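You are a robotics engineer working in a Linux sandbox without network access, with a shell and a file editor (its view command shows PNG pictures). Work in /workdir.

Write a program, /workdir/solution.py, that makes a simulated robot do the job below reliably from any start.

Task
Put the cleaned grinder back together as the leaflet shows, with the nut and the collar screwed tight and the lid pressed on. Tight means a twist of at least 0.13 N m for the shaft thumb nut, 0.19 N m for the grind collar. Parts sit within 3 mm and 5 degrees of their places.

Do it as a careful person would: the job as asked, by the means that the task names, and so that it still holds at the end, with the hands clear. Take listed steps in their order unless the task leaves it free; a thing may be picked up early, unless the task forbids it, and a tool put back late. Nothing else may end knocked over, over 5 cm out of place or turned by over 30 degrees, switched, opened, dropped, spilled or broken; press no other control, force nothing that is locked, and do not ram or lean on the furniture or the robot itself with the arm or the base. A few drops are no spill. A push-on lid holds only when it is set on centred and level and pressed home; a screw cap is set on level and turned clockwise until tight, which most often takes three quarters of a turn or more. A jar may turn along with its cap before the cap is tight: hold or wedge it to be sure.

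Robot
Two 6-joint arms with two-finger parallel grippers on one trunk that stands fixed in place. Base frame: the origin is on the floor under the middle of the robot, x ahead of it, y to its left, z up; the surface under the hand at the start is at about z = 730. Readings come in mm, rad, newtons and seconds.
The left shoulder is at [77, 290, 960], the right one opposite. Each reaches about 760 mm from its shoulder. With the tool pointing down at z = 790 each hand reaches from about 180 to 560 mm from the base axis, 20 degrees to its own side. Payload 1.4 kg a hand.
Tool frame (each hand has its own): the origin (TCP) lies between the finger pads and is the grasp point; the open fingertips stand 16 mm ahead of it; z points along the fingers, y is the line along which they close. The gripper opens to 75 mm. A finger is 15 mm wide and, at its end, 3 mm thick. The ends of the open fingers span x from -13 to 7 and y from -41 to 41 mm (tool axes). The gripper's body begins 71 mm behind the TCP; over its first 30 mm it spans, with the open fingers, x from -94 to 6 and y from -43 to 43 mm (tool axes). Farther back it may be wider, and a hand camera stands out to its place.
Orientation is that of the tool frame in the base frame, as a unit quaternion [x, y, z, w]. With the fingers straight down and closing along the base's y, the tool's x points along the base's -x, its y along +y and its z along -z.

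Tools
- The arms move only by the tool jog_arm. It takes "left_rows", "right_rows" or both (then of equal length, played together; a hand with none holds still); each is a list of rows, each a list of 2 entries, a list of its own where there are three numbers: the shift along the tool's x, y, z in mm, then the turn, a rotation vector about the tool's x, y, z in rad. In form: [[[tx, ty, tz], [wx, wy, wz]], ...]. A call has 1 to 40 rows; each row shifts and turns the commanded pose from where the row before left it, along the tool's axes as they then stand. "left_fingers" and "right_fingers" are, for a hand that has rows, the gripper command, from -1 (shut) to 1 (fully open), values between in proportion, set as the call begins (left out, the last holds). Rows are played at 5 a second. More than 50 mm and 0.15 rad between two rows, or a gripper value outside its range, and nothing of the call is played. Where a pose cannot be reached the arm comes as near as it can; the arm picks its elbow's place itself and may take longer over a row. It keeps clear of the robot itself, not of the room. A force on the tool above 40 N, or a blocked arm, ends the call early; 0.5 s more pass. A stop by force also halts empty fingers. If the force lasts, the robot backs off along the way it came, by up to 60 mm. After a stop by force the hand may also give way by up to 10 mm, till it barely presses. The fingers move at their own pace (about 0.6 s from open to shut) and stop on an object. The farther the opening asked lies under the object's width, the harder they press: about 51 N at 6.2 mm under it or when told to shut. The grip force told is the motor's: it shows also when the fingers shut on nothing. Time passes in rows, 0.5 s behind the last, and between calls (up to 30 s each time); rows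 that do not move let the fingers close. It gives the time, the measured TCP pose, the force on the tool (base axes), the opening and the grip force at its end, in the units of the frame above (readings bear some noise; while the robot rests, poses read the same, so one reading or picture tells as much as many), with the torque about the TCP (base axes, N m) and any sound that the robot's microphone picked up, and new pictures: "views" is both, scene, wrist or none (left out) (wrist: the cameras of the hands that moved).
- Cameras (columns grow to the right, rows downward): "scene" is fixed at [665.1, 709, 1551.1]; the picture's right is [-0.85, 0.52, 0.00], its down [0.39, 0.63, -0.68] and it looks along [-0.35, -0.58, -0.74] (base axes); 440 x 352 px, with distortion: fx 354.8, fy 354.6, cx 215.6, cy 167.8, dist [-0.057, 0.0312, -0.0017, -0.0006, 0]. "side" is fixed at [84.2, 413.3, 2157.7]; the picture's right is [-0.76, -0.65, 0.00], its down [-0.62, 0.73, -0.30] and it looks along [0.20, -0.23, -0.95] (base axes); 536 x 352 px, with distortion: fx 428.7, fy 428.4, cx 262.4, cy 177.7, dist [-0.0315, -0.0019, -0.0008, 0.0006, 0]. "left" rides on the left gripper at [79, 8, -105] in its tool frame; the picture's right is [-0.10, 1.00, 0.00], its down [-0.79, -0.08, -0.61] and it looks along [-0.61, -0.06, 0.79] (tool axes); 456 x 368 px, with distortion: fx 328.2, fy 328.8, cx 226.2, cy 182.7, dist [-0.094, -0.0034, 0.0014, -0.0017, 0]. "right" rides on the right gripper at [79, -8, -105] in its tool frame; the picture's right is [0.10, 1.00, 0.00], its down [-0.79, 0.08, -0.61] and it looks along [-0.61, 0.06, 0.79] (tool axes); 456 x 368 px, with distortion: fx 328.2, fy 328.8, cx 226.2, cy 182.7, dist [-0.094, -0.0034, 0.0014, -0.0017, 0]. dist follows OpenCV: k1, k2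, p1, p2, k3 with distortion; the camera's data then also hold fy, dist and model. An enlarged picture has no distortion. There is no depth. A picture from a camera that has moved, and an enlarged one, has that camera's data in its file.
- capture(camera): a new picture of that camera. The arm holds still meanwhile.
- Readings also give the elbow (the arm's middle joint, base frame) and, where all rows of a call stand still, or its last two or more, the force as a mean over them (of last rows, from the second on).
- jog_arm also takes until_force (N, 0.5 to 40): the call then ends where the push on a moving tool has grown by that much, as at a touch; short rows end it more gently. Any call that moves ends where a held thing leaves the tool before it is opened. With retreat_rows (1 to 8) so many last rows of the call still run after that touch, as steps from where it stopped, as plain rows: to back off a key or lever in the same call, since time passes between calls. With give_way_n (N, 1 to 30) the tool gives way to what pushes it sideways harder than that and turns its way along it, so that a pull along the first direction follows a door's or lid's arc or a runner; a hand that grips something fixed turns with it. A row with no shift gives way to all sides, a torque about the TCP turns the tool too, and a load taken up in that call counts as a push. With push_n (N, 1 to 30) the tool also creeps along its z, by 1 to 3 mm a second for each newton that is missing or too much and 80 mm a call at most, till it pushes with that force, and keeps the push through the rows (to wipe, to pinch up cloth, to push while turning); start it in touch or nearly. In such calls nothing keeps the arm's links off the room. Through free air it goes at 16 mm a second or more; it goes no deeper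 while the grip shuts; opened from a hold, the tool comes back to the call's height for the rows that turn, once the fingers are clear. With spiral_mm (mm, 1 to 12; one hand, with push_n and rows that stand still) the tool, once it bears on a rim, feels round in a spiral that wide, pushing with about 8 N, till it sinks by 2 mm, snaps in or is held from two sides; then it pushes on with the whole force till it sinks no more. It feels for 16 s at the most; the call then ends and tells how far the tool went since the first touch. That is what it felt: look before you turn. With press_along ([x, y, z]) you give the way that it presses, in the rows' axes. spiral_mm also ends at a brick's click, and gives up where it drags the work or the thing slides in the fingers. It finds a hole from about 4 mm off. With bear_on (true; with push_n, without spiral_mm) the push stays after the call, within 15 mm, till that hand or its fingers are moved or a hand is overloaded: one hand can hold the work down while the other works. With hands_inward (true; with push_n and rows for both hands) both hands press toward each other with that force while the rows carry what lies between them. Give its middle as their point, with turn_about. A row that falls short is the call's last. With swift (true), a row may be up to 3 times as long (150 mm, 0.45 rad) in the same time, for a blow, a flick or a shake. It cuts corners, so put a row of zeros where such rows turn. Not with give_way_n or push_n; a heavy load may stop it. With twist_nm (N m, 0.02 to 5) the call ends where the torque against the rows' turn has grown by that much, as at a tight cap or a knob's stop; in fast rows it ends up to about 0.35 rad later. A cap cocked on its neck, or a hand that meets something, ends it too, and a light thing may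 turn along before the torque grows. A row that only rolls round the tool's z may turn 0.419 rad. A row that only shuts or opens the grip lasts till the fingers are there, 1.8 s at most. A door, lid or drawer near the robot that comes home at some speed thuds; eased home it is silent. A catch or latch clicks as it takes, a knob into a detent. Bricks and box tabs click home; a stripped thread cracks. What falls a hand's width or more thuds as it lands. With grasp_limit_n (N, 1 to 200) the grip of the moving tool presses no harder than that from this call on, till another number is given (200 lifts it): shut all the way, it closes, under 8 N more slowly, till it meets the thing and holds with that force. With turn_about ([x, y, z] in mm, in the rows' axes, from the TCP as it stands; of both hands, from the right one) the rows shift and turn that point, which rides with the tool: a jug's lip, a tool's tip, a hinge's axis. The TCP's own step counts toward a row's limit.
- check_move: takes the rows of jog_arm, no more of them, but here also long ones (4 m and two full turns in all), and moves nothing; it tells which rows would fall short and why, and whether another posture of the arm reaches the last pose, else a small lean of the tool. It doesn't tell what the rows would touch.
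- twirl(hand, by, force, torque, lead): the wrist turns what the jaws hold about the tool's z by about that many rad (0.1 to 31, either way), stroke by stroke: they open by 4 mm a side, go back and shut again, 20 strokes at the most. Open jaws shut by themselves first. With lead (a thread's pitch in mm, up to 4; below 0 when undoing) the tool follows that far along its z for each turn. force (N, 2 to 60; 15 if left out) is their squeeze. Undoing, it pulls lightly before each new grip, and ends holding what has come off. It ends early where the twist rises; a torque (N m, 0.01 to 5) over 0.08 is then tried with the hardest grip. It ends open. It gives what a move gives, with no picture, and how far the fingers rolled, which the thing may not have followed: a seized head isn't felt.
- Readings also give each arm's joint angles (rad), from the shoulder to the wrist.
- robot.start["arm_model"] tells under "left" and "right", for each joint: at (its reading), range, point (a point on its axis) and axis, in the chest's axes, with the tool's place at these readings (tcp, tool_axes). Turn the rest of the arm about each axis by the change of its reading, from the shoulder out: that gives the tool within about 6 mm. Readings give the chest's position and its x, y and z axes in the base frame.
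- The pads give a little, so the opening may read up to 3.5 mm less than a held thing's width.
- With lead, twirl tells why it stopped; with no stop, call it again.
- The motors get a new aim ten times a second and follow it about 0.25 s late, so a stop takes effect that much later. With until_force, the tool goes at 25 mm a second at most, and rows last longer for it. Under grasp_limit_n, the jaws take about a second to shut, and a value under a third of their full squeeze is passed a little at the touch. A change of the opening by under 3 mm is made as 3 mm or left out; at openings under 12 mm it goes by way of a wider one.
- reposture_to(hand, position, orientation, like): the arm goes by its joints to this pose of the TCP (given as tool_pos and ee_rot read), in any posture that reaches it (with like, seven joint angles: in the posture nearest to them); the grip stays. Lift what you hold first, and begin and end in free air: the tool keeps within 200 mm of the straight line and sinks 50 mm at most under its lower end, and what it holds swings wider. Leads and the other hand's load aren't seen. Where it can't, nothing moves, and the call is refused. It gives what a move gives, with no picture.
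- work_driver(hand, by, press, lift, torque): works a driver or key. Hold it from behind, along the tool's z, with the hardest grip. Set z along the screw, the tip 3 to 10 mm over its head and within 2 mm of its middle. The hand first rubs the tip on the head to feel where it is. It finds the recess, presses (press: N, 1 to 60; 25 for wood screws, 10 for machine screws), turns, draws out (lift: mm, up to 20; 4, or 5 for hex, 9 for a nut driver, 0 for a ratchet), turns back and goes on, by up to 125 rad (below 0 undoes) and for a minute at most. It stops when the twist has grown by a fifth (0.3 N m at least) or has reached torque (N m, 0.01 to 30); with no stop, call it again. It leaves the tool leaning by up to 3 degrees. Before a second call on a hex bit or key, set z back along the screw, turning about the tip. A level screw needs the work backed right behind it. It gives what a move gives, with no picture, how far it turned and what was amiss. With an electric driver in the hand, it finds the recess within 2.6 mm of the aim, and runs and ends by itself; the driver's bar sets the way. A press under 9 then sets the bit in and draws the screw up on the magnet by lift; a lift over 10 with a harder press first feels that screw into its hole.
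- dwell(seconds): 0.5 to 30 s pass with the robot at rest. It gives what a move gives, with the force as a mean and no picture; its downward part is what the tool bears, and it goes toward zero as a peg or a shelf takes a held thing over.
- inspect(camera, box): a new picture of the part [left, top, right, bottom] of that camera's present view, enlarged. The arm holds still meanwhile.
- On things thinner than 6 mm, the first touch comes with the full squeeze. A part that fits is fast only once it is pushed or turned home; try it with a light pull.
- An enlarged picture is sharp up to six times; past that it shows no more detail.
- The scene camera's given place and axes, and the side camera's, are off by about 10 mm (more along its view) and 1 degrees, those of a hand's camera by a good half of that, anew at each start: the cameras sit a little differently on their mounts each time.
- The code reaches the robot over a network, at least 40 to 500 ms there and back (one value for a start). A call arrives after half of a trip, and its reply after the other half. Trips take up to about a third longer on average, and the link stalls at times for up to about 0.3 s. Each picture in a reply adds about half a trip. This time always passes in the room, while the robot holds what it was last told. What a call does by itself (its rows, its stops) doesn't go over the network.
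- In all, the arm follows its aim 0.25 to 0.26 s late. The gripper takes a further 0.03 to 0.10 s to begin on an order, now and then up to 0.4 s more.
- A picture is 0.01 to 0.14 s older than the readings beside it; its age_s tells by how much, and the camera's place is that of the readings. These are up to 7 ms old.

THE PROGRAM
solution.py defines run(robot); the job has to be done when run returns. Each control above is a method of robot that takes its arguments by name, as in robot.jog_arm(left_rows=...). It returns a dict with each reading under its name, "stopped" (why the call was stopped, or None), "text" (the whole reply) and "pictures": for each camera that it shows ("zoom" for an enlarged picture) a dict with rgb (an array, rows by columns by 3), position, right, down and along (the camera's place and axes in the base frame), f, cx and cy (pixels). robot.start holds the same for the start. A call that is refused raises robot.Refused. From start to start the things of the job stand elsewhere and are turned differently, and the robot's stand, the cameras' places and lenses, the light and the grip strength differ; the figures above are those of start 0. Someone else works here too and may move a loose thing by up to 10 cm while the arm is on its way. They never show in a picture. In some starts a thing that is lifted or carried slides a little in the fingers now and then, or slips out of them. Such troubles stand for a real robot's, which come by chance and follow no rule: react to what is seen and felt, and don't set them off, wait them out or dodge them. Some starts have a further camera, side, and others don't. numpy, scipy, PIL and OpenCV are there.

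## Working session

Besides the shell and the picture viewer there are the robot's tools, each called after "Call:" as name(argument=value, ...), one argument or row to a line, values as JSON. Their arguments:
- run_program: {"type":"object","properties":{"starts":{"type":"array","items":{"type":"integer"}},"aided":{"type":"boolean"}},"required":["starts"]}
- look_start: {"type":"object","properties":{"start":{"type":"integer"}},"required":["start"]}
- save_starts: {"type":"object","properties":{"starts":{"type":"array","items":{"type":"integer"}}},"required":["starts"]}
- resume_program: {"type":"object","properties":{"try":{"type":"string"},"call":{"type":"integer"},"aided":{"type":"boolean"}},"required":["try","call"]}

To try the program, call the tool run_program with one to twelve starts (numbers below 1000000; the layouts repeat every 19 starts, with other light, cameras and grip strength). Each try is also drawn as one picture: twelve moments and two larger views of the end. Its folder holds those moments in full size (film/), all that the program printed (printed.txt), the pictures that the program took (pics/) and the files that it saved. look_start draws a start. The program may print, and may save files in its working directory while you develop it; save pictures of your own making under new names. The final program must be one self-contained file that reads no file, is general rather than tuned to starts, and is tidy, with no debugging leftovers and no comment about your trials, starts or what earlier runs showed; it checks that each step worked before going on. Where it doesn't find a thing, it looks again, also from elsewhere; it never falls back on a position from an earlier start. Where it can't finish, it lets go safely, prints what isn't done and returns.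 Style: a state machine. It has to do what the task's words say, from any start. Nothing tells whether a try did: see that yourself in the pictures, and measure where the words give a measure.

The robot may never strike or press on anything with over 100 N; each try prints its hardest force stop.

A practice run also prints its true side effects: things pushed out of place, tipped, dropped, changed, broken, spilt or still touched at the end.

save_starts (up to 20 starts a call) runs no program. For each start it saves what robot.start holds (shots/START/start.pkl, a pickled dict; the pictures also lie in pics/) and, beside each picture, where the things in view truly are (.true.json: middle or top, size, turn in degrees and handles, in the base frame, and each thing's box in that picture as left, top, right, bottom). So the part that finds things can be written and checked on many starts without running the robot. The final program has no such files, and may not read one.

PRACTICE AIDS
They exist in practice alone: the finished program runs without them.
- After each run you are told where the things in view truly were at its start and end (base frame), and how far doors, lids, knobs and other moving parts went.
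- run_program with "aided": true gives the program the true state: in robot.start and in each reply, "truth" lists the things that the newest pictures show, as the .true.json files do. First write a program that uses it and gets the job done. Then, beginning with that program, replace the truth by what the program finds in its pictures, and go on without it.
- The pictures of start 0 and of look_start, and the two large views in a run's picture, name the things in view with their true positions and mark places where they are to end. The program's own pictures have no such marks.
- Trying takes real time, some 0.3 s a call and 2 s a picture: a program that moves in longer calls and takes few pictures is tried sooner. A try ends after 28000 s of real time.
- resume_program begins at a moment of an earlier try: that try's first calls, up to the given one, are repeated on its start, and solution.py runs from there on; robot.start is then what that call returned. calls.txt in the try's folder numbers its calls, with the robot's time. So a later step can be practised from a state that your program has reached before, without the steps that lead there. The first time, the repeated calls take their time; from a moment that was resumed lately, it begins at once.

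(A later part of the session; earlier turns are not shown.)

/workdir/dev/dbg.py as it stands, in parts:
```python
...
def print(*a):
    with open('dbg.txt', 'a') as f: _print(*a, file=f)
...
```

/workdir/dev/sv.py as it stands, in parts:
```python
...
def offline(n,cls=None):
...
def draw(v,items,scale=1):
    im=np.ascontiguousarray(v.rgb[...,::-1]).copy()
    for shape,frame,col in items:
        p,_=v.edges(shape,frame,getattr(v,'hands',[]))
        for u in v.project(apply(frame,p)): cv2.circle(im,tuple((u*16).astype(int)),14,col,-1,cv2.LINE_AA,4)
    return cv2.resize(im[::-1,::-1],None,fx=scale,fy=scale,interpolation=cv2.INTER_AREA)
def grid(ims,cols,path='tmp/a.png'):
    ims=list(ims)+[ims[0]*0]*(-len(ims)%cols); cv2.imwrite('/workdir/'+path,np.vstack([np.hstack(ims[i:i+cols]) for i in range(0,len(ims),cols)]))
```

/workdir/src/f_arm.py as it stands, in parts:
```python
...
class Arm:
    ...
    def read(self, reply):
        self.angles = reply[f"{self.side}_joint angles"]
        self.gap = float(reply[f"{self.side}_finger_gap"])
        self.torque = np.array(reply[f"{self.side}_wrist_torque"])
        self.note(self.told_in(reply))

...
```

```bash
cd /workdir; cat src/i_skills.py src/j_fasten.py src/k_find.py
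```

```text
# ---------------------------------------------------------------- taking and seating parts

@dataclass
class Recipe:
    """How a part is held and where it belongs, in the grinder body's frame."""

    width: float
    pads: tuple
    seat: tuple
    guide: float
    drop: float = 1.0
    force: float = 200
    turns: int = 24
    rest: float = 0.0
    wall: float = 0.0
    noses: tuple = (0.0,)
    pitch: float = 15.0
    room: float = 0.7


RECIPES = {
    "cup": Recipe(53, (48, 52), (89.9, 0, 24), 3, force=25, wall=24.6),
    "chute": Recipe(21.5, (33, 30, 36), (84.7, 0, 89.4), 14, turns=1),
    "sweeper": Recipe(17.2, (9.6, 10.4, 11.2), (0, 0, 130), 44, 15),
    "cone": Recipe(30, (6, 8, 10), (0, 0, 142), 32, 10),
    "spacer": Recipe(16, (2.5, 4, 5), (0, 0, 159), 15, 6),
    "nut": Recipe(18, (6, 8), (0, 0, 163), 11, rest=7.2),
    "spring": Recipe(9, (13.5,), (35, 0, 130), 9.2, 6.3, 20, noses=(3, 0), pitch=38, room=1.2),
    "carrier": Recipe(58, (20, 21.5), (0, 0, 135.5), 14.5, 4, turns=3),
    "ring": Recipe(47, (17.5, 19), (0, 0, 142.6), 17.1, 7),
    "collar": Recipe(57, (36, 40), (0, 0, 141.5), 8.5, rest=5.1),
    "guard": Recipe(12.4, (22, 26), (0, 0, 167.7), 18.8, 8),
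    "hopper": Recipe(57, (26, 30), (0, 0, 179.5), 7),
    "bellows": Recipe(56, (26, 30), (0, 0, 209.5), 6, force=10),
    "lid": Recipe(57, (12.5, 14), (0, 0, 240.5), 7),
}
CHUTE_GRIP, WALL_GRIP = -14.0, 4.0


class Lost(Setback):
    """A thing is not where it was."""

    def __init__(self, thing):
        super().__init__(f"the {thing.kind} is not where it was")
        self.thing = thing


@dataclass
class Grasp:
    """A way to take a part: the hand's pose in the part's frame, and how far the fingers open for it."""

    arm: Arm
    local: np.ndarray
    width: float
    opening: float
    cost: float


def way_out(frame):
    """The direction nearest to straight up in which open fingers leave what is between them."""
    return unit(UP - frame[2, 1] * frame[:3, 1])


class Fitter(Bench):
    """The hands' skills."""

    HOVER = 45.0

    def seats(self, part):
        """The poses, in the body's frame, in which a part is in its place."""
        recipe = RECIPES[part.kind]
        places = [recipe.seat]
        if part.kind == "spring":
            places = [apply(spin(z=slot), recipe.seat) for slot in SLOTS]
            others = [thing.local[:3, 3] for thing in self.things if thing.holder is self.body and thing is not part]
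            places = [place for place in places if all(norm(place - other) > 10 for other in others)]
        first = SLOTS[0] if part.kind == "carrier" else 0
        return [shift(*place) @ spin(z=first + k * TURN / recipe.turns) for place in places for k in range(recipe.turns)]

    def best_seat(self, arm, part, local, width, room, strict):
        """For a hand that holds a part so: (cost, seat, height of letting go), or None.  A plan has to be strict."""
        recipe, body = RECIPES[part.kind], self.body.frame
        drops = recipe.rest + np.linspace(0, recipe.drop, 4)
        heights = np.r_[drops, drops[-1] + 4, drops[-1] + 9, recipe.guide + 4]
        top = recipe.guide + 5 + arm.RUN_UP
        seats, costs = [], []
        for seat in self.seats(part):
            q = arm.joints_for(body @ seat @ shift(z=top) @ local)
            slack = arm.chain.slack(q)
            if slack > (0.09 if strict else 0.03):
                seats.append(seat)
                costs.append(0.4 * abs(q[5]) + 0.4 * abs(q[4] - math.pi / 2) + 5 * max(0, 0.16 - slack))
        if not seats:
            return None
        frames = body @ np.array(seats)[:, None] @ np.array([shift(z=height) for height in heights]) @ local
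        spaces = room.spaces(frames, hand_balls(round(width + 5)), 4).reshape(len(seats), -1)
        spaces = np.minimum.accumulate(spaces[:, ::-1], axis=1)[:, :-5:-1]
        totals = np.c_[costs] + 0.15 * (4 - spaces) + 1.5 * np.maximum(0, recipe.room + 1 - spaces) + 0.05 * (drops - drops[0])
        totals[spaces < recipe.room - (0 if strict else 1.5)] = np.inf
        for i in np.argsort(totals.min(axis=1)):
            k = totals[i].argmin()
            if totals[i, k] < np.inf and min(room.at(body @ seats[i] @ shift(z=h) @ local, width + 5, cap=4, slack=0.02)
                                             for h in (drops[k], top)) > min(spaces[i, k], 3) - 0.1:
                return totals[i, k], seats[i], drops[k]
        return None

    def grasps(self, arm, part):
        """Ways of taking a part that the arm can reach, as (cost, key, pose in the part's frame, width), cheapest first."""
        recipe, frame, found = RECIPES[part.kind], part.frame, []
        along = CHUTE_GRIP if part.kind == "chute" else 0
        yaws = (0, math.pi) if part.kind == "chute" else np.arange(24) * TURN / 24
        sides = {0, recipe.wall, -recipe.wall}
        spots = enumerate(itertools.product(recipe.pads, recipe.noses))
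        for (k, (pad, nose)), side, yaw, pitch in itertools.product(spots, sides, yaws, range(-45, 70, 5)):
            local = shift(x=along) @ spin(z=yaw) @ hand_down((0, side, pad), 0, pitch * DEG) @ shift(*-PAD) @ shift(x=-nose)
            if (frame @ local)[2, 2] < -0.45:
                q = arm.joints_for(frame @ local)
                slack = arm.chain.slack(q)
                if slack > 0.05:
                    cost = 0.5 * k + bool(side) + abs(pitch - recipe.pitch) / 25 + 0.3 * abs(q[5]) + 4 * max(0, 0.2 - slack)
                    key = k, side, pitch, round(wrap(yaw, TURN / recipe.turns), 2)
                    found.append((cost, key, local, WALL_GRIP if side else recipe.width))
        return sorted(found, key=lambda item: item[0])

    def permitted(self, room, goal):
        """Near its stand the robot itself is asked whether the hand may come down to a pose."""
        path = room.arm.line(goal, way_out(goal), (self.HOVER, 20, -2))
        return min(map(room.from_robot, path)) > 22 or "robot's body" not in room.arm.objection(path)

    def plan_grasp(self, part, arms, onward, costs):
        """The best way to take a part; onward(arm, local, width) is the cost of what follows, None if it cannot be done.

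        Such costs are kept in `costs` for the next time.
        """
        frame, best = part.frame, None
        rooms = {arm: self.room(arm, alone=True) for arm in arms}
        for cost, key, local, width, arm in sorted(((*way, arm) for arm in arms for way in self.grasps(arm, part)),
                                                   key=lambda way: way[0]):
            if best and cost > best.cost - 0.4:
                break
            known = costs.get((arm, key), 0)
            if known is None or best and cost + known > best.cost:
                continue
            goal = frame @ local
            way = [shift(*(height * way_out(goal))) @ goal for height in (0, 8, 18, 30, self.HOVER + 5)]
            for extra, spare in ((0, 14), (0.5, 8)):
                opening = min(75, width + spare)
                space = rooms[arm].spaces(way, hand_balls(round(opening)), 4).min()
                if space > 0.5 and (arm, key) not in costs:
                    costs[arm, key] = onward(arm, local, width)
                if space > 0.5 and costs[arm, key] is not None:
                    total = cost + extra + 0.25 * (4 - space) + costs[arm, key]
                    if ((not best or total < best.cost) and min(rooms[arm].at(end, opening) for end in way[::4]) > 0.5
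                            and self.permitted(rooms[arm], goal)):
                        best = Grasp(arm, local, width, opening, total)
                if space > 1.5 or space < -6:
                    break
        return best

    def plan_for_seat(self, part):
        """A function that tells the best way for some arms to take a part straight to its place."""
        rooms, costs = {arm: self.room(arm, [part], alone=True) for arm in self.arms}, {}

        def onward(arm, local, width):
            best = self.best_seat(arm, part, local, width, rooms[arm], True)
            return best and best[0]

        return lambda arms: self.plan_grasp(part, arms, onward, costs)

    def take(self, part, plan):
        """Pick a part up from where it lies; plan(arms) gives the grasp.  Returns the arm that holds it."""
        recipe, grasp = RECIPES[part.kind], plan(self.arms)
        for look in range(3):
            if not grasp:
                raise Setback(f"no way to take the {part.kind}")
            arm, goal = grasp.arm, part.frame @ grasp.local
            hover = shift(*(self.HOVER * way_out(goal))) @ goal
            distance, angle = gap_between(arm.frame, hover)
            if look and distance < 12 and angle < 0.1:
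                break
            self.travel(arm, hover, grasp.opening)
            if self.in_sight(arm, part) and not self.sight(arm, [part])[0]:
                raise Lost(part)
            grasp = plan([arm])
        goal = part.frame @ grasp.local
        way = way_out(goal)
        clear = (apply(part.frame, part.shape.points) @ way).max() - apply(goal, PAD) @ way + 11
        snug = grasp.width + 5
        arm.settle(shift(*(clear * way)) @ goal, (max(grasp.opening - 10, 0), grasp.opening), 1.6)
        if grasp.width < 25 and self.in_sight(arm, part) and not self.sight(arm, [part])[0]:
            raise Lost(part)
        arm.settle(part.frame @ grasp.local, (grasp.opening, snug), 1.0 + 0.02 * grasp.width)
        arm.grip(0, recipe.force)
        if abs(arm.gap - grasp.width + 1) > min(4, 0.6 * grasp.width):
            raise Setback(f"the fingers missed the {part.kind}")
        self.hold(arm, part, grasp)
        arm.slide(30 * way)
        return arm

    def hold(self, arm, part, grasp):
        """The fingers have shut on a part: it has come to their middle."""
        arm.load = part
        axis = np.array([CHUTE_GRIP if part.kind == "chute" else 0, 0, apply(grasp.local, PAD)[2]])
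        unsure = angle_between(part.frame[:3, 2], UP) > 0.1 or grasp.width == WALL_GRIP
        part.hand_over(arm, (0.4, 0.4, 0.3, 0.03, 0.03, 0.06) * np.array(3 if unsure else 1), axis)
        across = np.r_[part.local[1, :3], 0, 0, 0]
        self.belief.rewrite(part.span, np.eye(len(self.belief.mean))[part.span], 9 * np.outer(across, across))
        jacobian = np.array([part.local[1, :3] @ adjoint(shift(*-axis))[:3], np.r_[0, 0, 0, np.cross(UP, across[:3])]])
        miss = apply(inverse(grasp.local), axis)[1] - apply(part.local, axis)[1], -part.local[1, 2]
        self.belief.constrain(jacobian @ part.jacobian_from(arm), np.array(miss), (0.2 + 0.6 * unsure, 0.02))

    def see_held(self, arm, part):
        """Look at a held part and the body; it is sought more widely if it has slid in the fingers."""
        if not self.compare(arm, part):
            part.loosen((2.5, 2.5, 3, 0.2, 0.2, 0.3), apply(inverse(part.local), PAD))
            if not self.compare(arm, part):
                raise Setback(f"the {part.kind} is not in the fingers as it was")

    def post_watcher(self, arm, part):
        """Bring the other hand's camera where it sees a held part from the side.  Returns that arm, or None."""
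        watcher, middle = self.other(arm), part.middle
        points = apply(part.frame, probes(part.shape)[::3, :3])

        def merit(eye):
            angle = angle_between(eye - middle, arm.camera.frame[:3, 3] - middle)
            return min(1, 1.25 * self.showing(points, eye, part, [arm])) ** 1.5 * min(1, math.sin(angle) / 0.75)

        local = apply(inverse(watcher.camera.frame), middle)
        if (150 < local[2] < 340 and angle_between(local, (0, -0.2, 1)) < 0.25 and merit(watcher.camera.frame[:3, 3]) > 0.7
                and self.room(watcher).from_robot(watcher.q) > 30):
            return watcher
        frame = self.viewpoint(watcher, middle, (250, 300, 350), merit, (25, 35, 12, 45), 45)
        return watcher if frame is not None and self.go(watcher, frame, 75) else None

    def compare(self, arm, part):
        """Look at a part and the body in one picture.  Tells whether the part was found."""
        seat = apply(self.body.frame, RECIPES[part.kind].seat if part.kind in ("cup", "chute") else (0, 0, 135))
        around = seat + 42 * np.array([(1, 0, 0), (-1, 0, 0), (0, 1, 0), (0, -1, 0), (0, 0, -0.4)])
        points = np.vstack([apply(part.frame, part.shape.points), around])
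        body, found = self.sight(arm, [self.body, part], points, 3)
        return found if body or not self.refind_body(arm) else self.sight(arm, [self.body, part], points, 3)[1]

    def refind_body(self, arm):
        """The body may have been pushed or turned: seek it more widely."""
        slant = angle_between(self.body.frame[:3, 2], UP)
        self.body.loosen((8, 8, 0.3 + 20 * slant, 0.002 + slant / 5, 0.002 + slant / 5, 0.15), (25, 0, 0))
        return self.sight(arm, [self.body])[0]

    def offset(self, part, seat):
        """A part's place relative to a seat, and its tilt."""
        relative = inverse(self.body.frame @ seat) @ part.frame
        return relative[:3, 3], angle_between(relative[:3, 2], UP)

    def insert(self, arm, part):
        """Bring a held part down into its place, or onto its thread.  Returns the seat."""
        recipe, clear = RECIPES[part.kind], RECIPES[part.kind].guide + 3
        way = self.body.frame[:3, 2]

        def goal():
            return self.body.frame @ seat @ inverse(part.local)

        for look in range(3):
            best = self.best_seat(arm, part, inverse(part.local), arm.gap + 1, self.room(arm, alone=True), False)
            if not best:
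                raise Setback(f"the {part.kind} cannot be seated as it is held")
            _, seat, drop = best
            hover = shift(*((clear + arm.RUN_UP) * way)) @ goal()
            distance, angle = gap_between(arm.frame, hover)
            if look and distance < 12 and angle < 0.1:
                break
            self.travel(arm, hover)
            self.see_held(arm, part)
        watcher = self.post_watcher(arm, part)

        def look():
            return [self.compare(camera, part) for camera in (arm, watcher) if camera]

        def height():
            return self.offset(part, seat)[0][2]

        def astray():
            return norm(self.offset(part, seat)[0][:2])

        for attempt in range(6):
            arm.line_up(goal, way, clear, 0.8, look)
            for level in sorted({max(recipe.guide - 3.5, drop - 1), max(recipe.guide - 8, drop - 1), drop - 1})[::-1]:
                arm.advance(shift(*(level * way)) @ goal(), 2 if level > recipe.guide - 9 else 4)
                for _ in range(2):
                    if height() > max(level + 1.2, drop + 0.8) and astray() < 5:
                        arm.wiggle(shift(*((height() - 1) * way)) @ goal(), min(3 + 0.4 * attempt, 0.4 * recipe.width), -1.5 * way)
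                if height() > level + 3 or astray() > 5:
                    break
            part.loosen((0.5, 0.5, 1, 0.04, 0.04, 0.03), apply(inverse(part.local), PAD))
            look()
            if height() < recipe.rest + recipe.drop + 1.5 and astray() < min(2.8, recipe.width / 6):
                return seat
            arm.slide(max(clear + 4 - height(), 5) * way, 5)
        raise Setback(f"the {part.kind} does not go in")

    def let_go(self, arm, way, rise):
        arm.follow([arm.q])
        arm.grip(max(arm.gap + 6, 13))
        arm.load = None
        arm.withdraw(way, rise)


# ---------------------------------------------------------------- screwing and pressing

@dataclass
class Thread:
    """A thread's lead and the grip that turns it.

    Near its end it is turned in pieces; it is tight once the wrist has lagged by so much more than usual so often.
    """

    lead: float
    force: float
    piece: float
    lag: float
    times: int


THREADS = {"nut": Thread(1.25, 200, 0.45, 1.15 * DEG, 4), "collar": Thread(1.5, 35, 0.24, 2.2 * DEG, 2)}
TIP = np.array([5.0, 0.0, 16.0])


def longest_run(flags):
    """First and last index of the longest stretch of true flags; None if there is none."""
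    runs = [list(group) for flag, group in itertools.groupby(range(len(flags)), flags.__getitem__) if flag]
    return max(((run[0], run[-1]) for run in runs), key=lambda ends: ends[1] - ends[0], default=None)


class Fastener(Fitter):
    """Turning and pressing along the shaft, with a hand that may have to lean to get there."""

    def on_shaft(self, part, local, angle, height):
        """The pose of a hand that holds a part so, at an angle and a height over its seat."""
        return self.body.frame @ shift(*RECIPES[part.kind].seat) @ shift(z=height) @ spin(z=angle) @ local

    def stroke_ends(self, arm, part, local, heights):
        """The angles from and to which a hand can turn a part clockwise; None if it cannot."""
        room, opening = self.room(arm, [part], alone=True), RECIPES[part.kind].width + 10
        radial = heading(-apply(inverse(self.body.frame), arm.chain.base)) - heading(local[:3, 1]) + TURN / 4
        angles = radial + np.linspace(1.2, -1.2, 21)
        run = longest_run([all(room.at(self.on_shaft(part, local, angle, height), opening, cap=2, slack=0.07) > 1
                               for height in heights) for angle in angles])
        return run and (angles[run[0]], angles[run[1]])

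    def turn(self, arm, part, local, angles, heights, **options):
        """Swing the hand about the shaft from one angle and height to another."""
        shares = np.linspace(0, 1, 2 + int(abs(angles[1] - angles[0]) / 0.135))
        path = [arm.joints_for(shift(*arm.bias) @ self.on_shaft(part, local, np.interp(share, (0, 1), angles),
                                                                np.interp(share, (0, 1), heights)))
                for share in np.r_[shares[1:-1], 1 - 0.3 * shares[1], 1]]
        if min(map(arm.chain.slack, path)) < 0:
            raise Setback(f"the {arm.side} arm cannot turn the {part.kind}")
        if min(map(self.room(arm).from_robot, path)) < 30:
            self.park(self.other(arm))
        arm.jog([arm.chain.forward(q) for q in path], **options)

    def lag(self, arm):
        """How far the hand trails a clockwise turn about the shaft."""
        return float(rotvec(arm.told @ inverse(arm.aim)) @ self.body.frame[:3, 2])

    def plan_strokes(self, part):
        """The arm, its hold and the ends of its strokes for screwing a part on."""
        recipe, choices = RECIPES[part.kind], []
        for arm in self.arms:
            for pitch in range(5, 55, 5):
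                local = hand_down((0, 0, recipe.pads[0]), 0, pitch * DEG) @ shift(*-PAD)
                ends = self.stroke_ends(arm, part, local, (0, recipe.rest, recipe.rest + 15 + Arm.RUN_UP))
                if ends and ends[0] - ends[1] > 0.5:
                    choices.append((ends[0] - ends[1] - pitch / 25, len(choices), arm, local, ends))
                    if ends[0] - ends[1] > 2:
                        break
        if not choices:
            raise Setback(f"no hand can turn the {part.kind}")
        return max(choices)[2:]

    def stroke(self, arm, part, local, ends, height, hard):
        """Grip a part, turn it clockwise and let go.  Returns the angle reached and the wrist's last lag.

        With a lag given as `hard` it goes in pieces, and ends at the first that is as hard.
        """
        recipe, thread = RECIPES[part.kind], THREADS[part.kind]
        sink = 4 if height > recipe.rest - 0.6 else 0
        arm.grip(0, thread.force)
        if abs(arm.gap - recipe.width + 1) > 4:
            raise Setback(f"the fingers missed the {part.kind}")
        marks = np.linspace(*ends, 1 + math.ceil((ends[0] - ends[1]) / thread.piece) if hard else 2)
        heights = np.maximum(height - thread.lead * (ends[0] - marks) / TURN, 0) - sink
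        for k in range(1, len(marks)):
            self.turn(arm, part, local, marks[k - 1:k + 1], heights[k - 1:k + 1], **({} if hard else {"twist_nm": 0.4}))
            lag = None if arm.adrift else self.lag(arm)
            if lag is None or hard and lag > hard:
                break
        arm.follow([arm.q])
        arm.grip(recipe.width + 10)
        return wrap(heading((inverse(self.body.frame) @ arm.frame @ inverse(local))[:3, 0]) - marks[k]) + marks[k], lag

    def screw(self, part):
        """Screw a part on, stroke by stroke, till the wrist is wound up against it time and again."""
        recipe, thread = RECIPES[part.kind], THREADS[part.kind]
        arm, local, ends = self.plan_strokes(part)
        seat, way, gaps = shift(*recipe.seat), self.body.frame[:3, 2], (recipe.width + 14, recipe.width + 5)

        def height():
            return max(self.offset(part, seat)[0][2], 0)

        def start():
            return self.on_shaft(part, local, ends[0], height())

        self.travel(arm, shift(*(30 * way)) @ start(), recipe.width)
        arm.settle(shift(*(15 * way)) @ start(), gaps[::-1], 2.5)
        self.compare(arm, part)
        arm.settle(start(), gaps, 1.5)
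        easy, turned, looked, tight, stopped = [0.7 * DEG], 0.0, 0.0, 0, False
        for _ in range(round((recipe.rest / thread.lead + 4) * TURN / (ends[0] - ends[1])) + 2 * thread.times):
            near = stopped or tight or height() < 0.9 + thread.lead * (ends[0] - ends[1]) / TURN
            hard = min(np.median(easy), 1.2 * DEG) + thread.lag if near else None
            reached, lag = self.stroke(arm, part, local, ends, height(), hard)
            stopped = lag is None
            if not stopped and not near:
                easy.append(lag)
            tight += not stopped and bool(near) and lag > hard
            if tight == thread.times:
                return arm.withdraw(way, 35)
            turned += ends[0] - reached
            lower = max(height() - thread.lead * (ends[0] - reached) / TURN, 0)
            part.put(self.body.frame @ seat @ shift(z=lower), (0.2, 0.2, 0.6, 0.01, 0.01, 1), self.body)
            arm.regain()
            self.turn(arm, part, local, (reached, ends[0]), (lower, lower))
            if near or turned - looked > 0.9 * TURN:
                looked = turned
                self.body.loosen((0.5, 0.5, 0.05, 0.001, 0.001, 0.01))
                if not self.compare(arm, part):
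                    raise Lost(part)
            if norm(start()[:3, 3] - arm.frame[:3, 3]) > 3:
                arm.settle(start(), gaps, 2.2)
        raise Setback(f"the {part.kind} does not get tight")

    def press(self, part, force):
        """Press on the middle of a part's top with the shut fingertips."""
        way, choices = self.body.frame[:3, 2], []
        top = apply(part.local, (0, 0, part.shape.high[2]))
        for arm, pitch in itertools.product(self.arms, np.arange(5, 65, 5) * DEG):
            local = hand_down(top, heading(-apply(inverse(self.body.frame), arm.chain.base)), pitch) @ shift(*-TIP)
            room = self.room(arm, [part], alone=True)
            if all(room.at(shift(*(h * way)) @ self.body.frame @ local, 0, slack=0.1) > 3 for h in (-5, 10 + arm.RUN_UP)):
                choices.append((pitch, len(choices), arm, local))
        if not choices:
            raise Setback(f"no hand can press the {part.kind}")
        _, _, arm, local = min(choices)
        self.travel(arm, shift(*((10 + arm.RUN_UP) * way)) @ self.body.frame @ local, 0)
        arm.line_up(lambda: self.body.frame @ local, way, 10, 1.5, lambda: self.compare(arm, part))
        arm.advance(shift(*(-3 * way)) @ self.body.frame @ local)
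        touch, lean = arm.chain.solve(arm.aim), arm.lean(TIP, -force * way)
        shares = np.linspace(0, 1, 13)[1:]
        reply = arm.jog([arm.chain.forward(touch + share * lean) for share in np.r_[shares, 1, 1, 1]])
        if not arm.adrift:
            arm.follow([touch + share * lean for share in 1 - shares])
        arm.slide(30 * way)
        return reply


# ---------------------------------------------------------------- finding things

CELL = 5.0
GRID = np.stack(np.meshgrid(np.arange(140, 900, CELL), np.arange(-750, 750, CELL), indexing="ij"), -1)


def warmth(view):
    return view.tone[..., 0] - view.tone[..., 2]


def votes_from(views, maps, z):
    """For each cell of the table's plan, the mean of what the views' maps tell about it at a height."""
    points = np.dstack([GRID, np.full(GRID.shape[:2], z)])
    total, count = np.zeros(GRID.shape[:2]), np.zeros(GRID.shape[:2])
    for view, values in zip(views, maps):
        uv = view.project(points)
        shown = view.holds(uv) * sample(view.open, uv)
        total, count = total + shown * sample(values.astype(np.float32), uv), count + shown
    return total / (count + 0.3)


def footprint(votes, outline, yaw):
    """For each cell, the mean of the votes under an outline that is put there, less that of a seam round it."""
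    half = math.ceil(np.linalg.norm(outline, axis=1).max() / CELL) + 5
    corners = np.array(outline) @ rotation((0, 0, yaw))[:2, :2].T / CELL + half
    inner = cv2.fillPoly(np.zeros((2 * half + 1,) * 2, np.float32), [np.round(corners[:, ::-1]).astype(np.int32)], 1)
    seam = cv2.dilate(inner, np.ones((9, 9))) - inner
    return cv2.filter2D(votes, -1, inner / inner.sum() - 0.5 * seam / seam.sum(), borderType=cv2.BORDER_CONSTANT)


def best_place(rate, yaws, z):
    """The pose, at a height, for which rate(yaw) gives the most; and that much."""
    rates = [rate(yaw) for yaw in yaws]
    k = int(np.argmax([values.max() for values in rates]))
    return shift(*GRID.reshape(-1, 2)[rates[k].argmax()], z) @ spin(z=yaws[k]), rates[k].max()


class Finder(Fastener):
    """Finding the board, the body and the parts in pictures of the whole table."""

    def mask(self, view, covers):
        """Note in a view which pixels show the table's plane, unhidden by these things."""
        uv = np.stack(np.meshgrid(*(np.arange(4, size, 8) for size in view.size)), -1).reshape(-1, 2)
        shown = view.ray(uv)[:, 2] < -0.2
        shown[shown] = ~view.covered(view.ground(uv[shown], TABLE), covers)
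        shown = cv2.erode(shown.reshape(len(range(4, view.size[1], 8)), -1).astype(np.float32), np.ones((2, 2)))
        view.open = cv2.resize(shown, tuple(view.size))

    def rewind(self, view):
        """Think of the arm that took a picture as standing where it stood then."""
        view.arm.note(view.told @ inverse(view.arm.camera.anchor))
        view.frame = view.arm.camera.frame

    def find_board(self, views, fixed):
        """Find the board, and from its outline where each hand's camera truly was."""
        wood = [warmth(view) > np.percentile(warmth(view), 25) + 30 for view in views + fixed]
        votes = votes_from(views + fixed, wood, BOARD)
        frame, share = best_place(lambda yaw: footprint(votes, BOARD_OUTLINE, yaw), np.arange(-90, 90, 2) * DEG, BOARD)
        if share < 0.3:
            raise Setback("the board is not to be seen")
        self.board = self.add("board", frame, (12, 12, 0.1, 0.001, 0.001, 0.03))
        shown = [len(view.edges(self.board.shape, self.board.frame, view.hands)[0]) for view in views]
        for view, mask in ((views[i], wood[i]) for i in np.argsort(shown)[::-1]):
            self.rewind(view)
            labels = ndimage.label(ndimage.binary_opening(mask, iterations=3))[0]
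            inner = view.project(apply(self.board.frame, np.mgrid[-120:121:20, -380:381:20, :1].reshape(3, -1).T))
            inner = inner[view.holds(inner)].astype(int)
            mask = np.isin(labels, np.setdiff1d(labels[inner[:, 1], inner[:, 0]], 0))
            sketch = copy.copy(view)
            sketch.tone = cv2.GaussianBlur(np.dstack([ndimage.binary_fill_holes(mask)] * 3) * np.float32(100), (0, 0), 1)
            view.placed = self.fit(view, view.arm.camera, self.board, covers=view.hands, sketch=sketch)
```

```bash
cd /workdir; cat dev/dbg.py dev/e_common.py dev/e_survey.py dev/e_asm.py dev/sv.py dev/o_board.py dev/off.py dev/ed.py dev/build.sh
```

```text
# ======== debugging hooks (not part of the final program)
import pickle, time, os, traceback
np.set_printoptions(precision=2, suppress=True, linewidth=200)
NAMES = {"body": "blue grinder body", "cup": "catch cup", "chute": "grinder chute", "sweeper": "brass sweeper", "cone": "cone burr", "spacer": "white spacer", "nut": "shaft thumb nut", "spring": "carrier spring", "carrier": "red burr carrier", "ring": "ring burr", "collar": "grind collar", "guard": "orange bean guard", "hopper": "blue hopper", "bellows": "rubber bellows", "lid": "walnut bellows lid"}
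DBG = dict(n=0, truth=None, calls=0, t=0, log=[], t0=time.time(), text=False)
_print = print
def print(*a):
    with open('dbg.txt', 'a') as f: _print(*a, file=f)
def say(*a): print(*a); _print(*a)
class Spy:
    def __init__(s, r): s._r = r; s.start = r.start; s.Refused = r.Refused; DBG['truth'] = r.start.get('truth'); DBG['last'] = r.start
    def __getattr__(s, name):
        f = getattr(s._r, name)
        def call(**k):
            DBG['calls'] += 1
            o = f(**k); DBG['t'] = o.get('time', DBG['t']); DBG['last'] = o
            if o.get('truth'): DBG['truth'] = o['truth']
            extra = [l for l in o['text'].split('\n') if l.strip() and not l.startswith(('left_', 'right_', 'chest', 'time', 'picture', 'truth', 'left joints allow', 'right joints allow'))]
            if name not in ('inspect', 'capture', 'check_move') and (extra and DBG['text'] or o.get('stopped') or any(w in o['text'] for w in ('sound', 'reach', 'thud', 'click', 'crack'))):
                print('   [%d %s]' % (DBG['calls'], name), ' | '.join(extra)[:400], 'STOP:%s' % o['stopped'] if o.get('stopped') else '')
            return o
        return call
def stamp(): return '[c%d t%.0f r%.0f]' % (DBG['calls'], DBG['t'], time.time() - DBG['t0'])
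def truth_err(thing):
    if not DBG['truth'] or thing.kind not in NAMES: return ''
    ts = [t for t in DBG['truth'] if t['name'] == NAMES[thing.kind]]
    if not ts: return 'no truth'
    m = apply(thing.frame, (38.7, 0, 87)) if thing.kind == 'body' else thing.middle
    t = min(ts, key=lambda t: norm(m - t['centre']))
    return 'err %s tilt %.1f/%s' % (np.round(m - t['centre'], 1), angle_between(thing.frame[:3, 2], UP) / DEG, t.get('tilt'))
def jpg(v):
    if not hasattr(v, 'jpg'): v.jpg = cv2.imencode('.jpg', v.rgb, [1, 96])[1]
    return v.jpg
def mark(view, shape, frame, covers, colour):
    if not hasattr(view, 'canvas'):
        view.canvas = cv2.resize(np.ascontiguousarray(view.rgb[..., ::-1]), None, fx=1.5, fy=1.5, interpolation=cv2.INTER_CUBIC); DBG['n'] += 1; view.n = DBG['n']; view.label = ''
    p, _ = view.edges(shape, frame, covers)
    for u in view.project(apply(frame, p)): cv2.circle(view.canvas, tuple(((u + 0.5) * 24 - 8).astype(int)), 12, colour, -1, cv2.LINE_AA, 4)
def flush(view, label):
    view.label += ' ' + label
    im = np.ascontiguousarray(view.canvas[::-1, ::-1] if getattr(view, 'flip', True) else view.canvas).copy(); cv2.putText(im, '%d%s' % (view.n, view.label), (3, 20), 0, 0.7, (0, 255, 255), 2)
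    os.makedirs('dbg', exist_ok=True); cv2.imwrite('dbg/%03d.jpg' % view.n, im, [1, 90])
_fit = Bench.fit
def fit_dbg(self, view, camera, thing, shape=None, covers=None, **k):
    before = thing.frame; rel0 = inverse(camera.frame) @ before
    r = _fit(self, view, camera, thing, shape, covers, **k)
    view.frame = camera.frame
    mark(view, shape or thing.shape, thing.frame, self.covers(thing) if covers is None else covers, (0, 255, 0) if r else (0, 0, 255))
    flush(view, '%s:%s' % (thing.kind, '%.2f' % r.score if r else 'X'))
    c = (shape or thing.shape).points.mean(axis=0) if thing.kind != 'body' else np.array([0, 0, 150.])
    d = apply(inverse(camera.frame) @ thing.frame, c) - apply(rel0, c)
    print('   pic%d %s %s %s moved(cam) %s %s' % (view.n, getattr(camera.holder, 'side', 'scene')[0], thing.kind, '%.2f/%d' % (r.score, r.count) if r else 'FAIL', np.round(d, 1), truth_err(thing)))
    DBG['log'].append(dict(n=view.n, kind=thing.kind, pic=dict(jpg=jpg(view), f=view.f, cx=view.middle[0], cy=view.middle[1], position=view.eye.copy(), right=view.frame[:3, 0], down=view.frame[:3, 1], along=view.frame[:3, 2]), frame=thing.frame, ok=bool(r), hands=[(a.gap, a.frame) for a in self.arms], things=[(t.kind, t.frame) for t in self.things], truth=DBG['truth']))
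    return r
Bench.fit = fit_dbg
def shot(bench, arm, points=None, spare=10, label='shot'):
    v = bench.snap(arm, points, spare); mark(v, Shape(), np.eye(4), (), (0, 0, 0)); flush(v, label); print('   pic%d %s' % (v.n, label))
    DBG['log'].append(dict(n=v.n, kind=label, pic=dict(jpg=jpg(v), f=v.f, cx=v.middle[0], cy=v.middle[1], position=v.eye.copy(), right=v.frame[:3, 0], down=v.frame[:3, 1], along=v.frame[:3, 2]), hands=[(a.gap, a.frame) for a in bench.arms], things=[(t.kind, t.frame) for t in bench.things], truth=DBG['truth']))
    return v
def save_log(): pickle.dump(DBG['log'], open('log.pkl', 'wb'))
def from_truth(bench, truth):
    out = {}
    for t in truth:
        kind = [k for k, n in NAMES.items() if n == t['name']]
        if not kind: continue
        kind = kind[0]; S = SHAPES[kind]; tl = 0.002 if t['tilt'] < 1 else 0.3
        if kind == 'body': F = shift(*t['centre']) @ spin(z=(t['yaw'] - 90) * DEG) @ shift(-38.7, 0, -87); sp = [5, 5, .3 if t['tilt'] < 1 else 5, tl / 3, tl / 3, 0.03]
        else:
            F = shift(*t['centre']) @ spin(z=t['yaw'] * DEG) @ shift(z=-(S.low[2] + S.high[2]) / 2); sp = [4, 4, .3 if t['tilt'] < 1 else 3, tl, tl, 0.5]
        th = bench.add(kind, F, sp); out.setdefault(kind, []).append(th)
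        if kind == 'spacer' and abs(t['centre'][2] - 750) < 1: out['board'] = [bench.add('board', shift(t['centre'][0] + 20, t['centre'][1] - 375, 740), [3, 3, .1, .001, .001, .01])]
    return out
def traced(cls, name, show):
    f = getattr(cls, name)
    def g(self, *a, **k):
        t = time.process_time(); r = f(self, *a, **k); x = show(self, r, time.process_time() - t, *a, **k)
        if x is not None: print('   ' + name, x)
        return r
    setattr(cls, name, g)
traced(Arm, 'glide', lambda s, r, t, goal, way, gain, **k: 'miss %s bias %s' % (goal[:3, 3] - s.frame[:3, 3], s.bias))
traced(Arm, 'advance', lambda s, r, t, goal, *a, **k: 'miss %s' % (goal[:3, 3] - s.frame[:3, 3]))
traced(Arm, 'wiggle', lambda s, r, t, goal, *a, **k: 'miss %s' % (goal[:3, 3] - s.frame[:3, 3]))
traced(Arm, 'settle', lambda s, r, t, goal, *a, **k: 'miss %s bias %s' % (goal[:3, 3] - s.frame[:3, 3], s.bias))
traced(Arm, 'grip', lambda s, r, t, *a, **k: '%s -> %.1f read-aim %s' % (a, s.gap, s.told[:3, 3] - s.aim[:3, 3]))
def once(x):
    if x != DBG.get('once'): DBG['once'] = x; return x
traced(Fitter, 'offset', lambda s, r, t, *a: once('%s tilt %.1f' % (r[0], r[1] / DEG)))
traced(Fitter, 'plan_grasp', lambda s, g, t, part, *a: '%.1fs %s' % (t, g and (g.arm.side, round(float(g.cost), 2), g.opening, 'pitch %.0f' % (angle_between(g.local[:3, 2], -UP) / DEG), 'pad %s' % apply(g.local, PAD))))
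class Pk(pickle.Pickler):
    def persistent_id(s, o): return 'robot' if isinstance(o, Spy) else o.__name__ if isinstance(o, type) and globals().get(o.__name__) is o else None
def checkpoint(b, tag):
    with open('cp_%s.pkl' % tag, 'wb') as f: Pk(f).dump(b)
    say('CHECKPOINT', tag, 'call', DBG['calls'], stamp())
def restore(robot, path):
    class U(pickle.Unpickler):
        def persistent_load(s, p): return robot if p == 'robot' else globals()[p]
    return U(open(path, 'rb')).load()
traced(Fastener, 'lag', lambda s, r, t, arm: once('%.2f T %s gap %.1f' % (r / DEG, arm.torque, arm.gap)))
traced(Fastener, 'plan_strokes', lambda s, r, t, part: '%.1fs %s pitch %.0f range %.2f' % (t, r[0].side, angle_between(r[1][:3, 2], -UP) / DEG, r[2][0] - r[2][1]))
traced(Fastener, 'turn', lambda s, r, t, arm, part, local, angles, heights, *a, **k: '%s %s %s pad %s bias %s %s' % (np.array(angles), np.array(heights), a, apply(inverse(s.body.frame) @ arm.frame, PAD), arm.bias, truth_of(part.kind)))
def truth_of(kind): return [(t['centre'], t['yaw'], t['tilt']) for t in DBG['truth'] or [] if t['name'] == NAMES[kind]]
DBG['wrench'] = []
_read = Arm.read
def read_dbg(self, reply):
    _read(self, reply)
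    if not self.adrift: DBG['wrench'].append((self.side, self.chain.solve(self.aim), self.q, reply[self.side + '_contact_force'], self.torque))
Arm.read = read_dbg
def save_log(): pickle.dump(DBG['log'], open('log.pkl', 'wb')); pickle.dump(DBG['wrench'], open('wrench.pkl', 'wb'))

LIMIT = 600
class Timeout(BaseException): pass
def watchdog(seconds):
    import threading, signal, sys
    def hard():
        print('WATCHDOG hard exit'); sys.stdout.flush(); os._exit(3)
    t = threading.Timer(seconds + 60, hard); t.daemon = True; t.start()
    try:
        def h(*a): raise Timeout()
        signal.signal(signal.SIGALRM, h); signal.alarm(int(seconds))
    except ValueError: print('no alarm')
    return t
def run(robot):
    t = watchdog(LIMIT); robot = Spy(robot)
    try: work(robot)
    except (Exception, Timeout): print(traceback.format_exc()); say(traceback.format_exc().split('\n')[-2][:200])
    save_log(); say(stamp()); t.cancel()

POSES = [(370,420,965,1.0,0),(310,290,980,0,-5),(380,330,965,-1.2,0),(350,160,965,1.0,0),(290,110,980,-0.2,-5),(330,130,965,-1.3,0)]
def survey_pics(b):
    out = []; T = {}
    for arm in b.arms:
        s = np.sign(arm.chain.base[1]); b.park(b.other(arm))
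        for x, y, z, yaw, p in POSES:
            try: b.travel(arm, hand_down((x, s * y, z), s * yaw, p * DEG), 0)
            except Setback as e: say('survey', e); continue
            v = b.panorama(arm)
            for t in DBG['truth'] or []: T[t['name'], tuple(t['centre'])] = t
            out.append(dict(side=arm.side, png=cv2.imencode('.png', v.rgb)[1], f=v.f, cx=v.middle[0], cy=v.middle[1], told=v.told, frame=v.frame, reply={k: v for k, v in DBG['jog'].items() if k not in ('pictures', 'truth')}))
        b.travel(arm, arm.home, 75)
    for t in b.robot.start['truth']: T[t['name'], tuple(t['centre'])] = t
    pickle.dump(dict(views=out, truth=list(T.values()), start=b.robot.start), open('survey.pkl', 'wb')); say('surveyed', stamp())
    return list(T.values())
_rd = Arm.read
def rd(self, reply): _rd(self, reply); DBG['jog'] = reply
Arm.read = rd

LIMIT = 1500
def setup(robot):
    b = Fastener(robot); b.T = from_truth(b, robot.start['truth']); b.body = b.T['body'][0]
    return b
def true_z(b, kind):
    t = truth_of(kind)
    return t[0][0][2] - b.body.frame[2, 3] - (SHAPES[kind].high[2] + SHAPES[kind].low[2]) / 2 if t else None
def do(b, part, anyway=False):
    say('==', part.kind, stamp()); rc = RECIPES[part.kind]
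    for k in range(3):
        try: arm = b.take(part, b.plan_for_seat(part)); break
        except Setback as e:
            say('take', e)
            for a in b.arms:
                if a.load or a.gap < 60 and norm(a.frame[:3, 3] - part.middle) < 80: a.load = None; a.grip(rc.width + 14); a.withdraw(UP, 30)
            part.hand_over(None, (4, 4, 1, .05, .05, .5)); F = part.frame
            t = truth_of(part.kind); t = min(t, key=lambda t: norm(t[0] - part.middle)); part.put(shift(*t[0]) @ shift(z=-part.shape.high[2] / 2), (4, 4, .5, .03, .03, .5))
    try: seat = b.insert(arm, part)
    except Setback as e:
        say('insert', e)
        if not anyway: raise
        seat = shift(*rc.seat) @ spin(z=heading((inverse(b.body.frame) @ part.frame)[:3, 0]))
    h = b.offset(part, seat)[0][2] if rc.rest or anyway else 0
    b.let_go(arm, b.body.frame[:3, 2], max(35, rc.guide + 15))
    part.put(b.body.frame @ seat @ shift(z=h), (1, 1, 3, .04, .04, 1 if rc.turns > 3 else 0.1), b.body)
    b.compare(arm, part); b.compare(b.other(arm), part); b.offset(part, seat); say('   truth', truth_of(part.kind), 'z', true_z(b, part.kind))
    checkpoint(b, part.kind)
def shaft(b):
    for k in ('sweeper', 'cone', 'spacer', 'nut'): do(b, b.T[k][0])
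    b.screw(b.T['nut'][0]); checkpoint(b, 'tight')
def crown(b):
    for p in b.T['spring']: do(b, p)
    do(b, b.T['carrier'][0], True); do(b, b.T['ring'][0], True)
def top(b):
    do(b, b.T['collar'][0], True)
    c = b.T['collar'][0]; z = true_z(b, 'collar'); RECIPES['collar'].seat = (0, 0, z - 12); RECIPES["collar"].rest = 12
    try: b.screw(c)
    except Setback as e: say('screw', e); [a.withdraw(UP, 35) for a in b.arms]
    z = true_z(b, 'collar'); say('collar z', z); c.put(b.body.frame @ shift(z=z), (.2, .2, .5, .01, .01, 1), b.body); checkpoint(b, 'collared')
    RECIPES['guard'].seat = (0, 0, z + 26.2); do(b, b.T['guard'][0], True)
    RECIPES['hopper'].seat = (0, 0, z + 38); do(b, b.T['hopper'][0], True)
    RECIPES['bellows'].seat = (0, 0, true_z(b, 'hopper') + 30); do(b, b.T['bellows'][0], True)
    if 'lid' not in b.T:
        b.travel(b.arms[1], b.arms[1].home); b.snap(b.arms[1]); b.T.update(from_truth(b, [t for t in DBG['truth'] if 'lid' in t['name']]))
    RECIPES['lid'].seat = (0, 0, true_z(b, 'bellows') + 31); do(b, b.T['lid'][0], True)
    DBG['text'] = True; r = b.press(b.T['lid'][0], 26); say(r['left_contact_force'], r['right_contact_force'], true_z(b, 'lid'))
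def work(robot):
    b = setup(robot); L, R = b.arms; T = b.T
    x, y = [t for t in robot.start['truth'] if 'body' in t['name']][0]['centre'][:2]
    full = survey_pics(b)
    b.T.update(from_truth(b, [t for t in full if t['name'] in [NAMES[k] for k in NAMES if k not in T]]))
    b.park(R); b.visit(L, b.body, (300, 380)); b.park(L); b.visit(R, b.body, (300, 380))
    def among(*ps): return any(abs(x - a) + abs(y - c) < 6 for a, c in ps)
    if among((488, 5), (567, -31)): shaft(b)
    elif among((313, -20), (506, -80)): crown(b); top(b)
    elif among((433, 23), (477, 45)): top(b)
    elif among((488, -37)): crown(b)
exec(open('/workdir/dev/load.py').read())
def surveys(): return sorted(glob.glob('/workdir/runs/*/survey.pkl'))
def getsurvey(n):
    d=pickle.load(open([f for f in surveys() if f.endswith('start%d/survey.pkl'%n)][-1],'rb'))
    for v in d['views']: v['rgb']=cv2.imdecode(v['png'],1)
    return d
_s=open('/workdir/dev/dbg.py').read(); exec(_s[_s.index('NAMES ='):_s.index('DBG =')])
STARTS=[int(f.split('start')[-1].split('/')[0]) for f in surveys()]
class Fake:
    class Refused(Exception): pass
    def __init__(s,start): s.start=start
    def check_move(s,**k): return {}
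def offline(n,cls=None):
    d=getsurvey(n); b=(cls or Finder)(Fake(d['start'])); views=[]
    for e in d['views']:
        arm=b.arms[e['side']=='right']; arm.read(e['reply']); T=e['told']
        v=View(dict(rgb=e['rgb'],f=e['f'],cx=e['cx'],cy=e['cy'],position=T[:3,3],right=T[:3,0],down=T[:3,1],along=T[:3,2])); v.arm=arm
        b.rewind(v); v.hands=[(hand_shape(0),arm.frame,2.0),(SHAPES['trunk'],np.eye(4),2.0)]; b.mask(v,v.hands); views.append(v)
    fixed=[View(p) for k,p in d['start']['pictures'].items() if k in ('scene','side')]
    for v in fixed: b.mask(v,[])
    b.truth=d['truth']
    return b,views,fixed
def draw(v,items,scale=1):
    im=np.ascontiguousarray(v.rgb[...,::-1]).copy()
    for shape,frame,col in items:
        p,_=v.edges(shape,frame,getattr(v,'hands',[]))
        for u in v.project(apply(frame,p)): cv2.circle(im,tuple((u*16).astype(int)),14,col,-1,cv2.LINE_AA,4)
    return cv2.resize(im[::-1,::-1],None,fx=scale,fy=scale,interpolation=cv2.INTER_AREA)
def grid(ims,cols,path='tmp/a.png'):
    ims=list(ims)+[ims[0]*0]*(-len(ims)%cols); cv2.imwrite('/workdir/'+path,np.vstack([np.hstack(ims[i:i+cols]) for i in range(0,len(ims),cols)]))
exec(open('/workdir/dev/sv.py').read())
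for n in (map(int,sys.argv[1].split(',')) if len(sys.argv)>1 else STARTS):
    t=time.time(); b,views,fixed=offline(n); t1=time.time(); b.find_board(views,fixed); F=b.board.frame
    sp=[t for t in b.truth if 'spacer' in t['name']][0]['centre']
    print(n,'board',F[:3,3],'%.1f'%(heading(F[:3,0])/DEG),'spacer rel',apply(inverse(F),sp),' '.join('%.2f'%v.placed.score if v.placed else str(v.placed)[0] for v in views),'%.1f %.1f'%(t1-t,time.time()-t1),flush=True)
for v in views: b.rewind(v)
grid([draw(v,[(b.board.shape,b.board.frame,(0,255,0))],.45) for v in views],4)
exec(open('/workdir/dev/load.py').read())
_s=open('/workdir/dev/dbg.py').read(); exec(_s[_s.index('NAMES ='):_s.index('DBG =')]); exec(_s[_s.index('def from_truth'):_s.index('def traced')])
class Fake:
    class Refused(Exception): pass
    def __init__(s,n): s.start=pickle.load(open('/workdir/shots/%d/start.pkl'%n,'rb'))
    def check_move(s,**k): return {}
import json
def truth(n):
    out={}
    for f in glob.glob('/workdir/shots/%d/pics/*.true.json'%n):
        d=json.load(open(f)); d=d if isinstance(d,list) else d.get('things',d)
        for t in d: out[t['name'],tuple(t['centre'])]=t
    return list(out.values())
def bench(n,cls=None):
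    Bench.calibrate=lambda *a:None
    b=(cls or Fastener)(Fake(n)); b.T=from_truth(b,truth(n)); b.body=b.T['body'][0]; return b
import os; os.chdir('/workdir')
def sub(f, a, b, n=1):
    f = f if '/' in f else [os.path.join('src', x) for x in sorted(os.listdir('src')) if x.startswith(f)][0]
    s=open(f).read(); assert a in s, (f, a[:80]); open(f,'w').write(s.replace(a,b) if n==0 else s.replace(a,b,n))
def cut(f, a, b, new):
    f = f if '/' in f else [os.path.join('src', x) for x in sorted(os.listdir('src')) if x.startswith(f)][0]
    s=open(f).read(); i=s.index(a); j=s.index(b,i) if b else len(s); open(f,'w').write(s[:i]+new+s[j:])
#!/bin/bash
# usage: build.sh [dev files...]  -> solution.py
cd /workdir; cat src/*.py > solution.py
for f in "$@"; do cat dev/$f.py >> solution.py; done
python3 -m py_compile solution.py && wc -l solution.py
```

```bash
cd /workdir; cat dev/load.py; cat > tmp/v1.py <<'EOF'
exec(open('/workdir/dev/sv.py').read())
n=int(sys.argv[1]); b,views,fixed=offline(n)
grid([draw(v,[],.5) for v in views],4)
for t in b.truth: print(t['name'],t['centre'],t['yaw'],t['tilt'])
EOF
python3 tmp/v1.py 8
```

```text
import glob,pickle,sys,time
for f in sorted(glob.glob('/workdir/src/*.py')): exec(compile(open(f).read(),f,'exec'))
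np.set_printoptions(precision=2,suppress=True,linewidth=200)
def getlog(n): return pickle.load(open(sorted(glob.glob('/workdir/runs/%s*'%n))[0]+'/log.pkl','rb'))
blue grinder body [567.0, -31.0, 822.0] 8.0 7
catch cup [494.0, 117.0, 769.0] 87.0 0
grinder chute [226.0, 22.0, 755.0] 134.0 90
brass sweeper [231.0, 357.0, 743.0] -121.0 22
cone burr [439.0, 322.0, 748.0] -63.0 0
white spacer [380.0, 420.0, 750.0] -90.0 0
carrier spring [380.0, 173.0, 747.0] -120.0 0
carrier spring [319.0, 229.0, 747.0] 142.0 0
carrier spring [425.0, 198.0, 747.0] -99.0 0
red burr carrier [487.0, 234.0, 752.0] -84.0 0
ring burr [438.0, 490.0, 741.0] -110.0 0
orange bean guard [393.0, -228.0, 755.0] 13.0 0
blue hopper [241.0, -233.0, 758.0] -170.0 0
rubber bellows [409.0, -78.0, 759.0] -114.0 0
shaft thumb nut [244.0, 438.0, 746.0] -176.0 0
grind collar [306.0, -134.0, 762.0] -12.0 0
```

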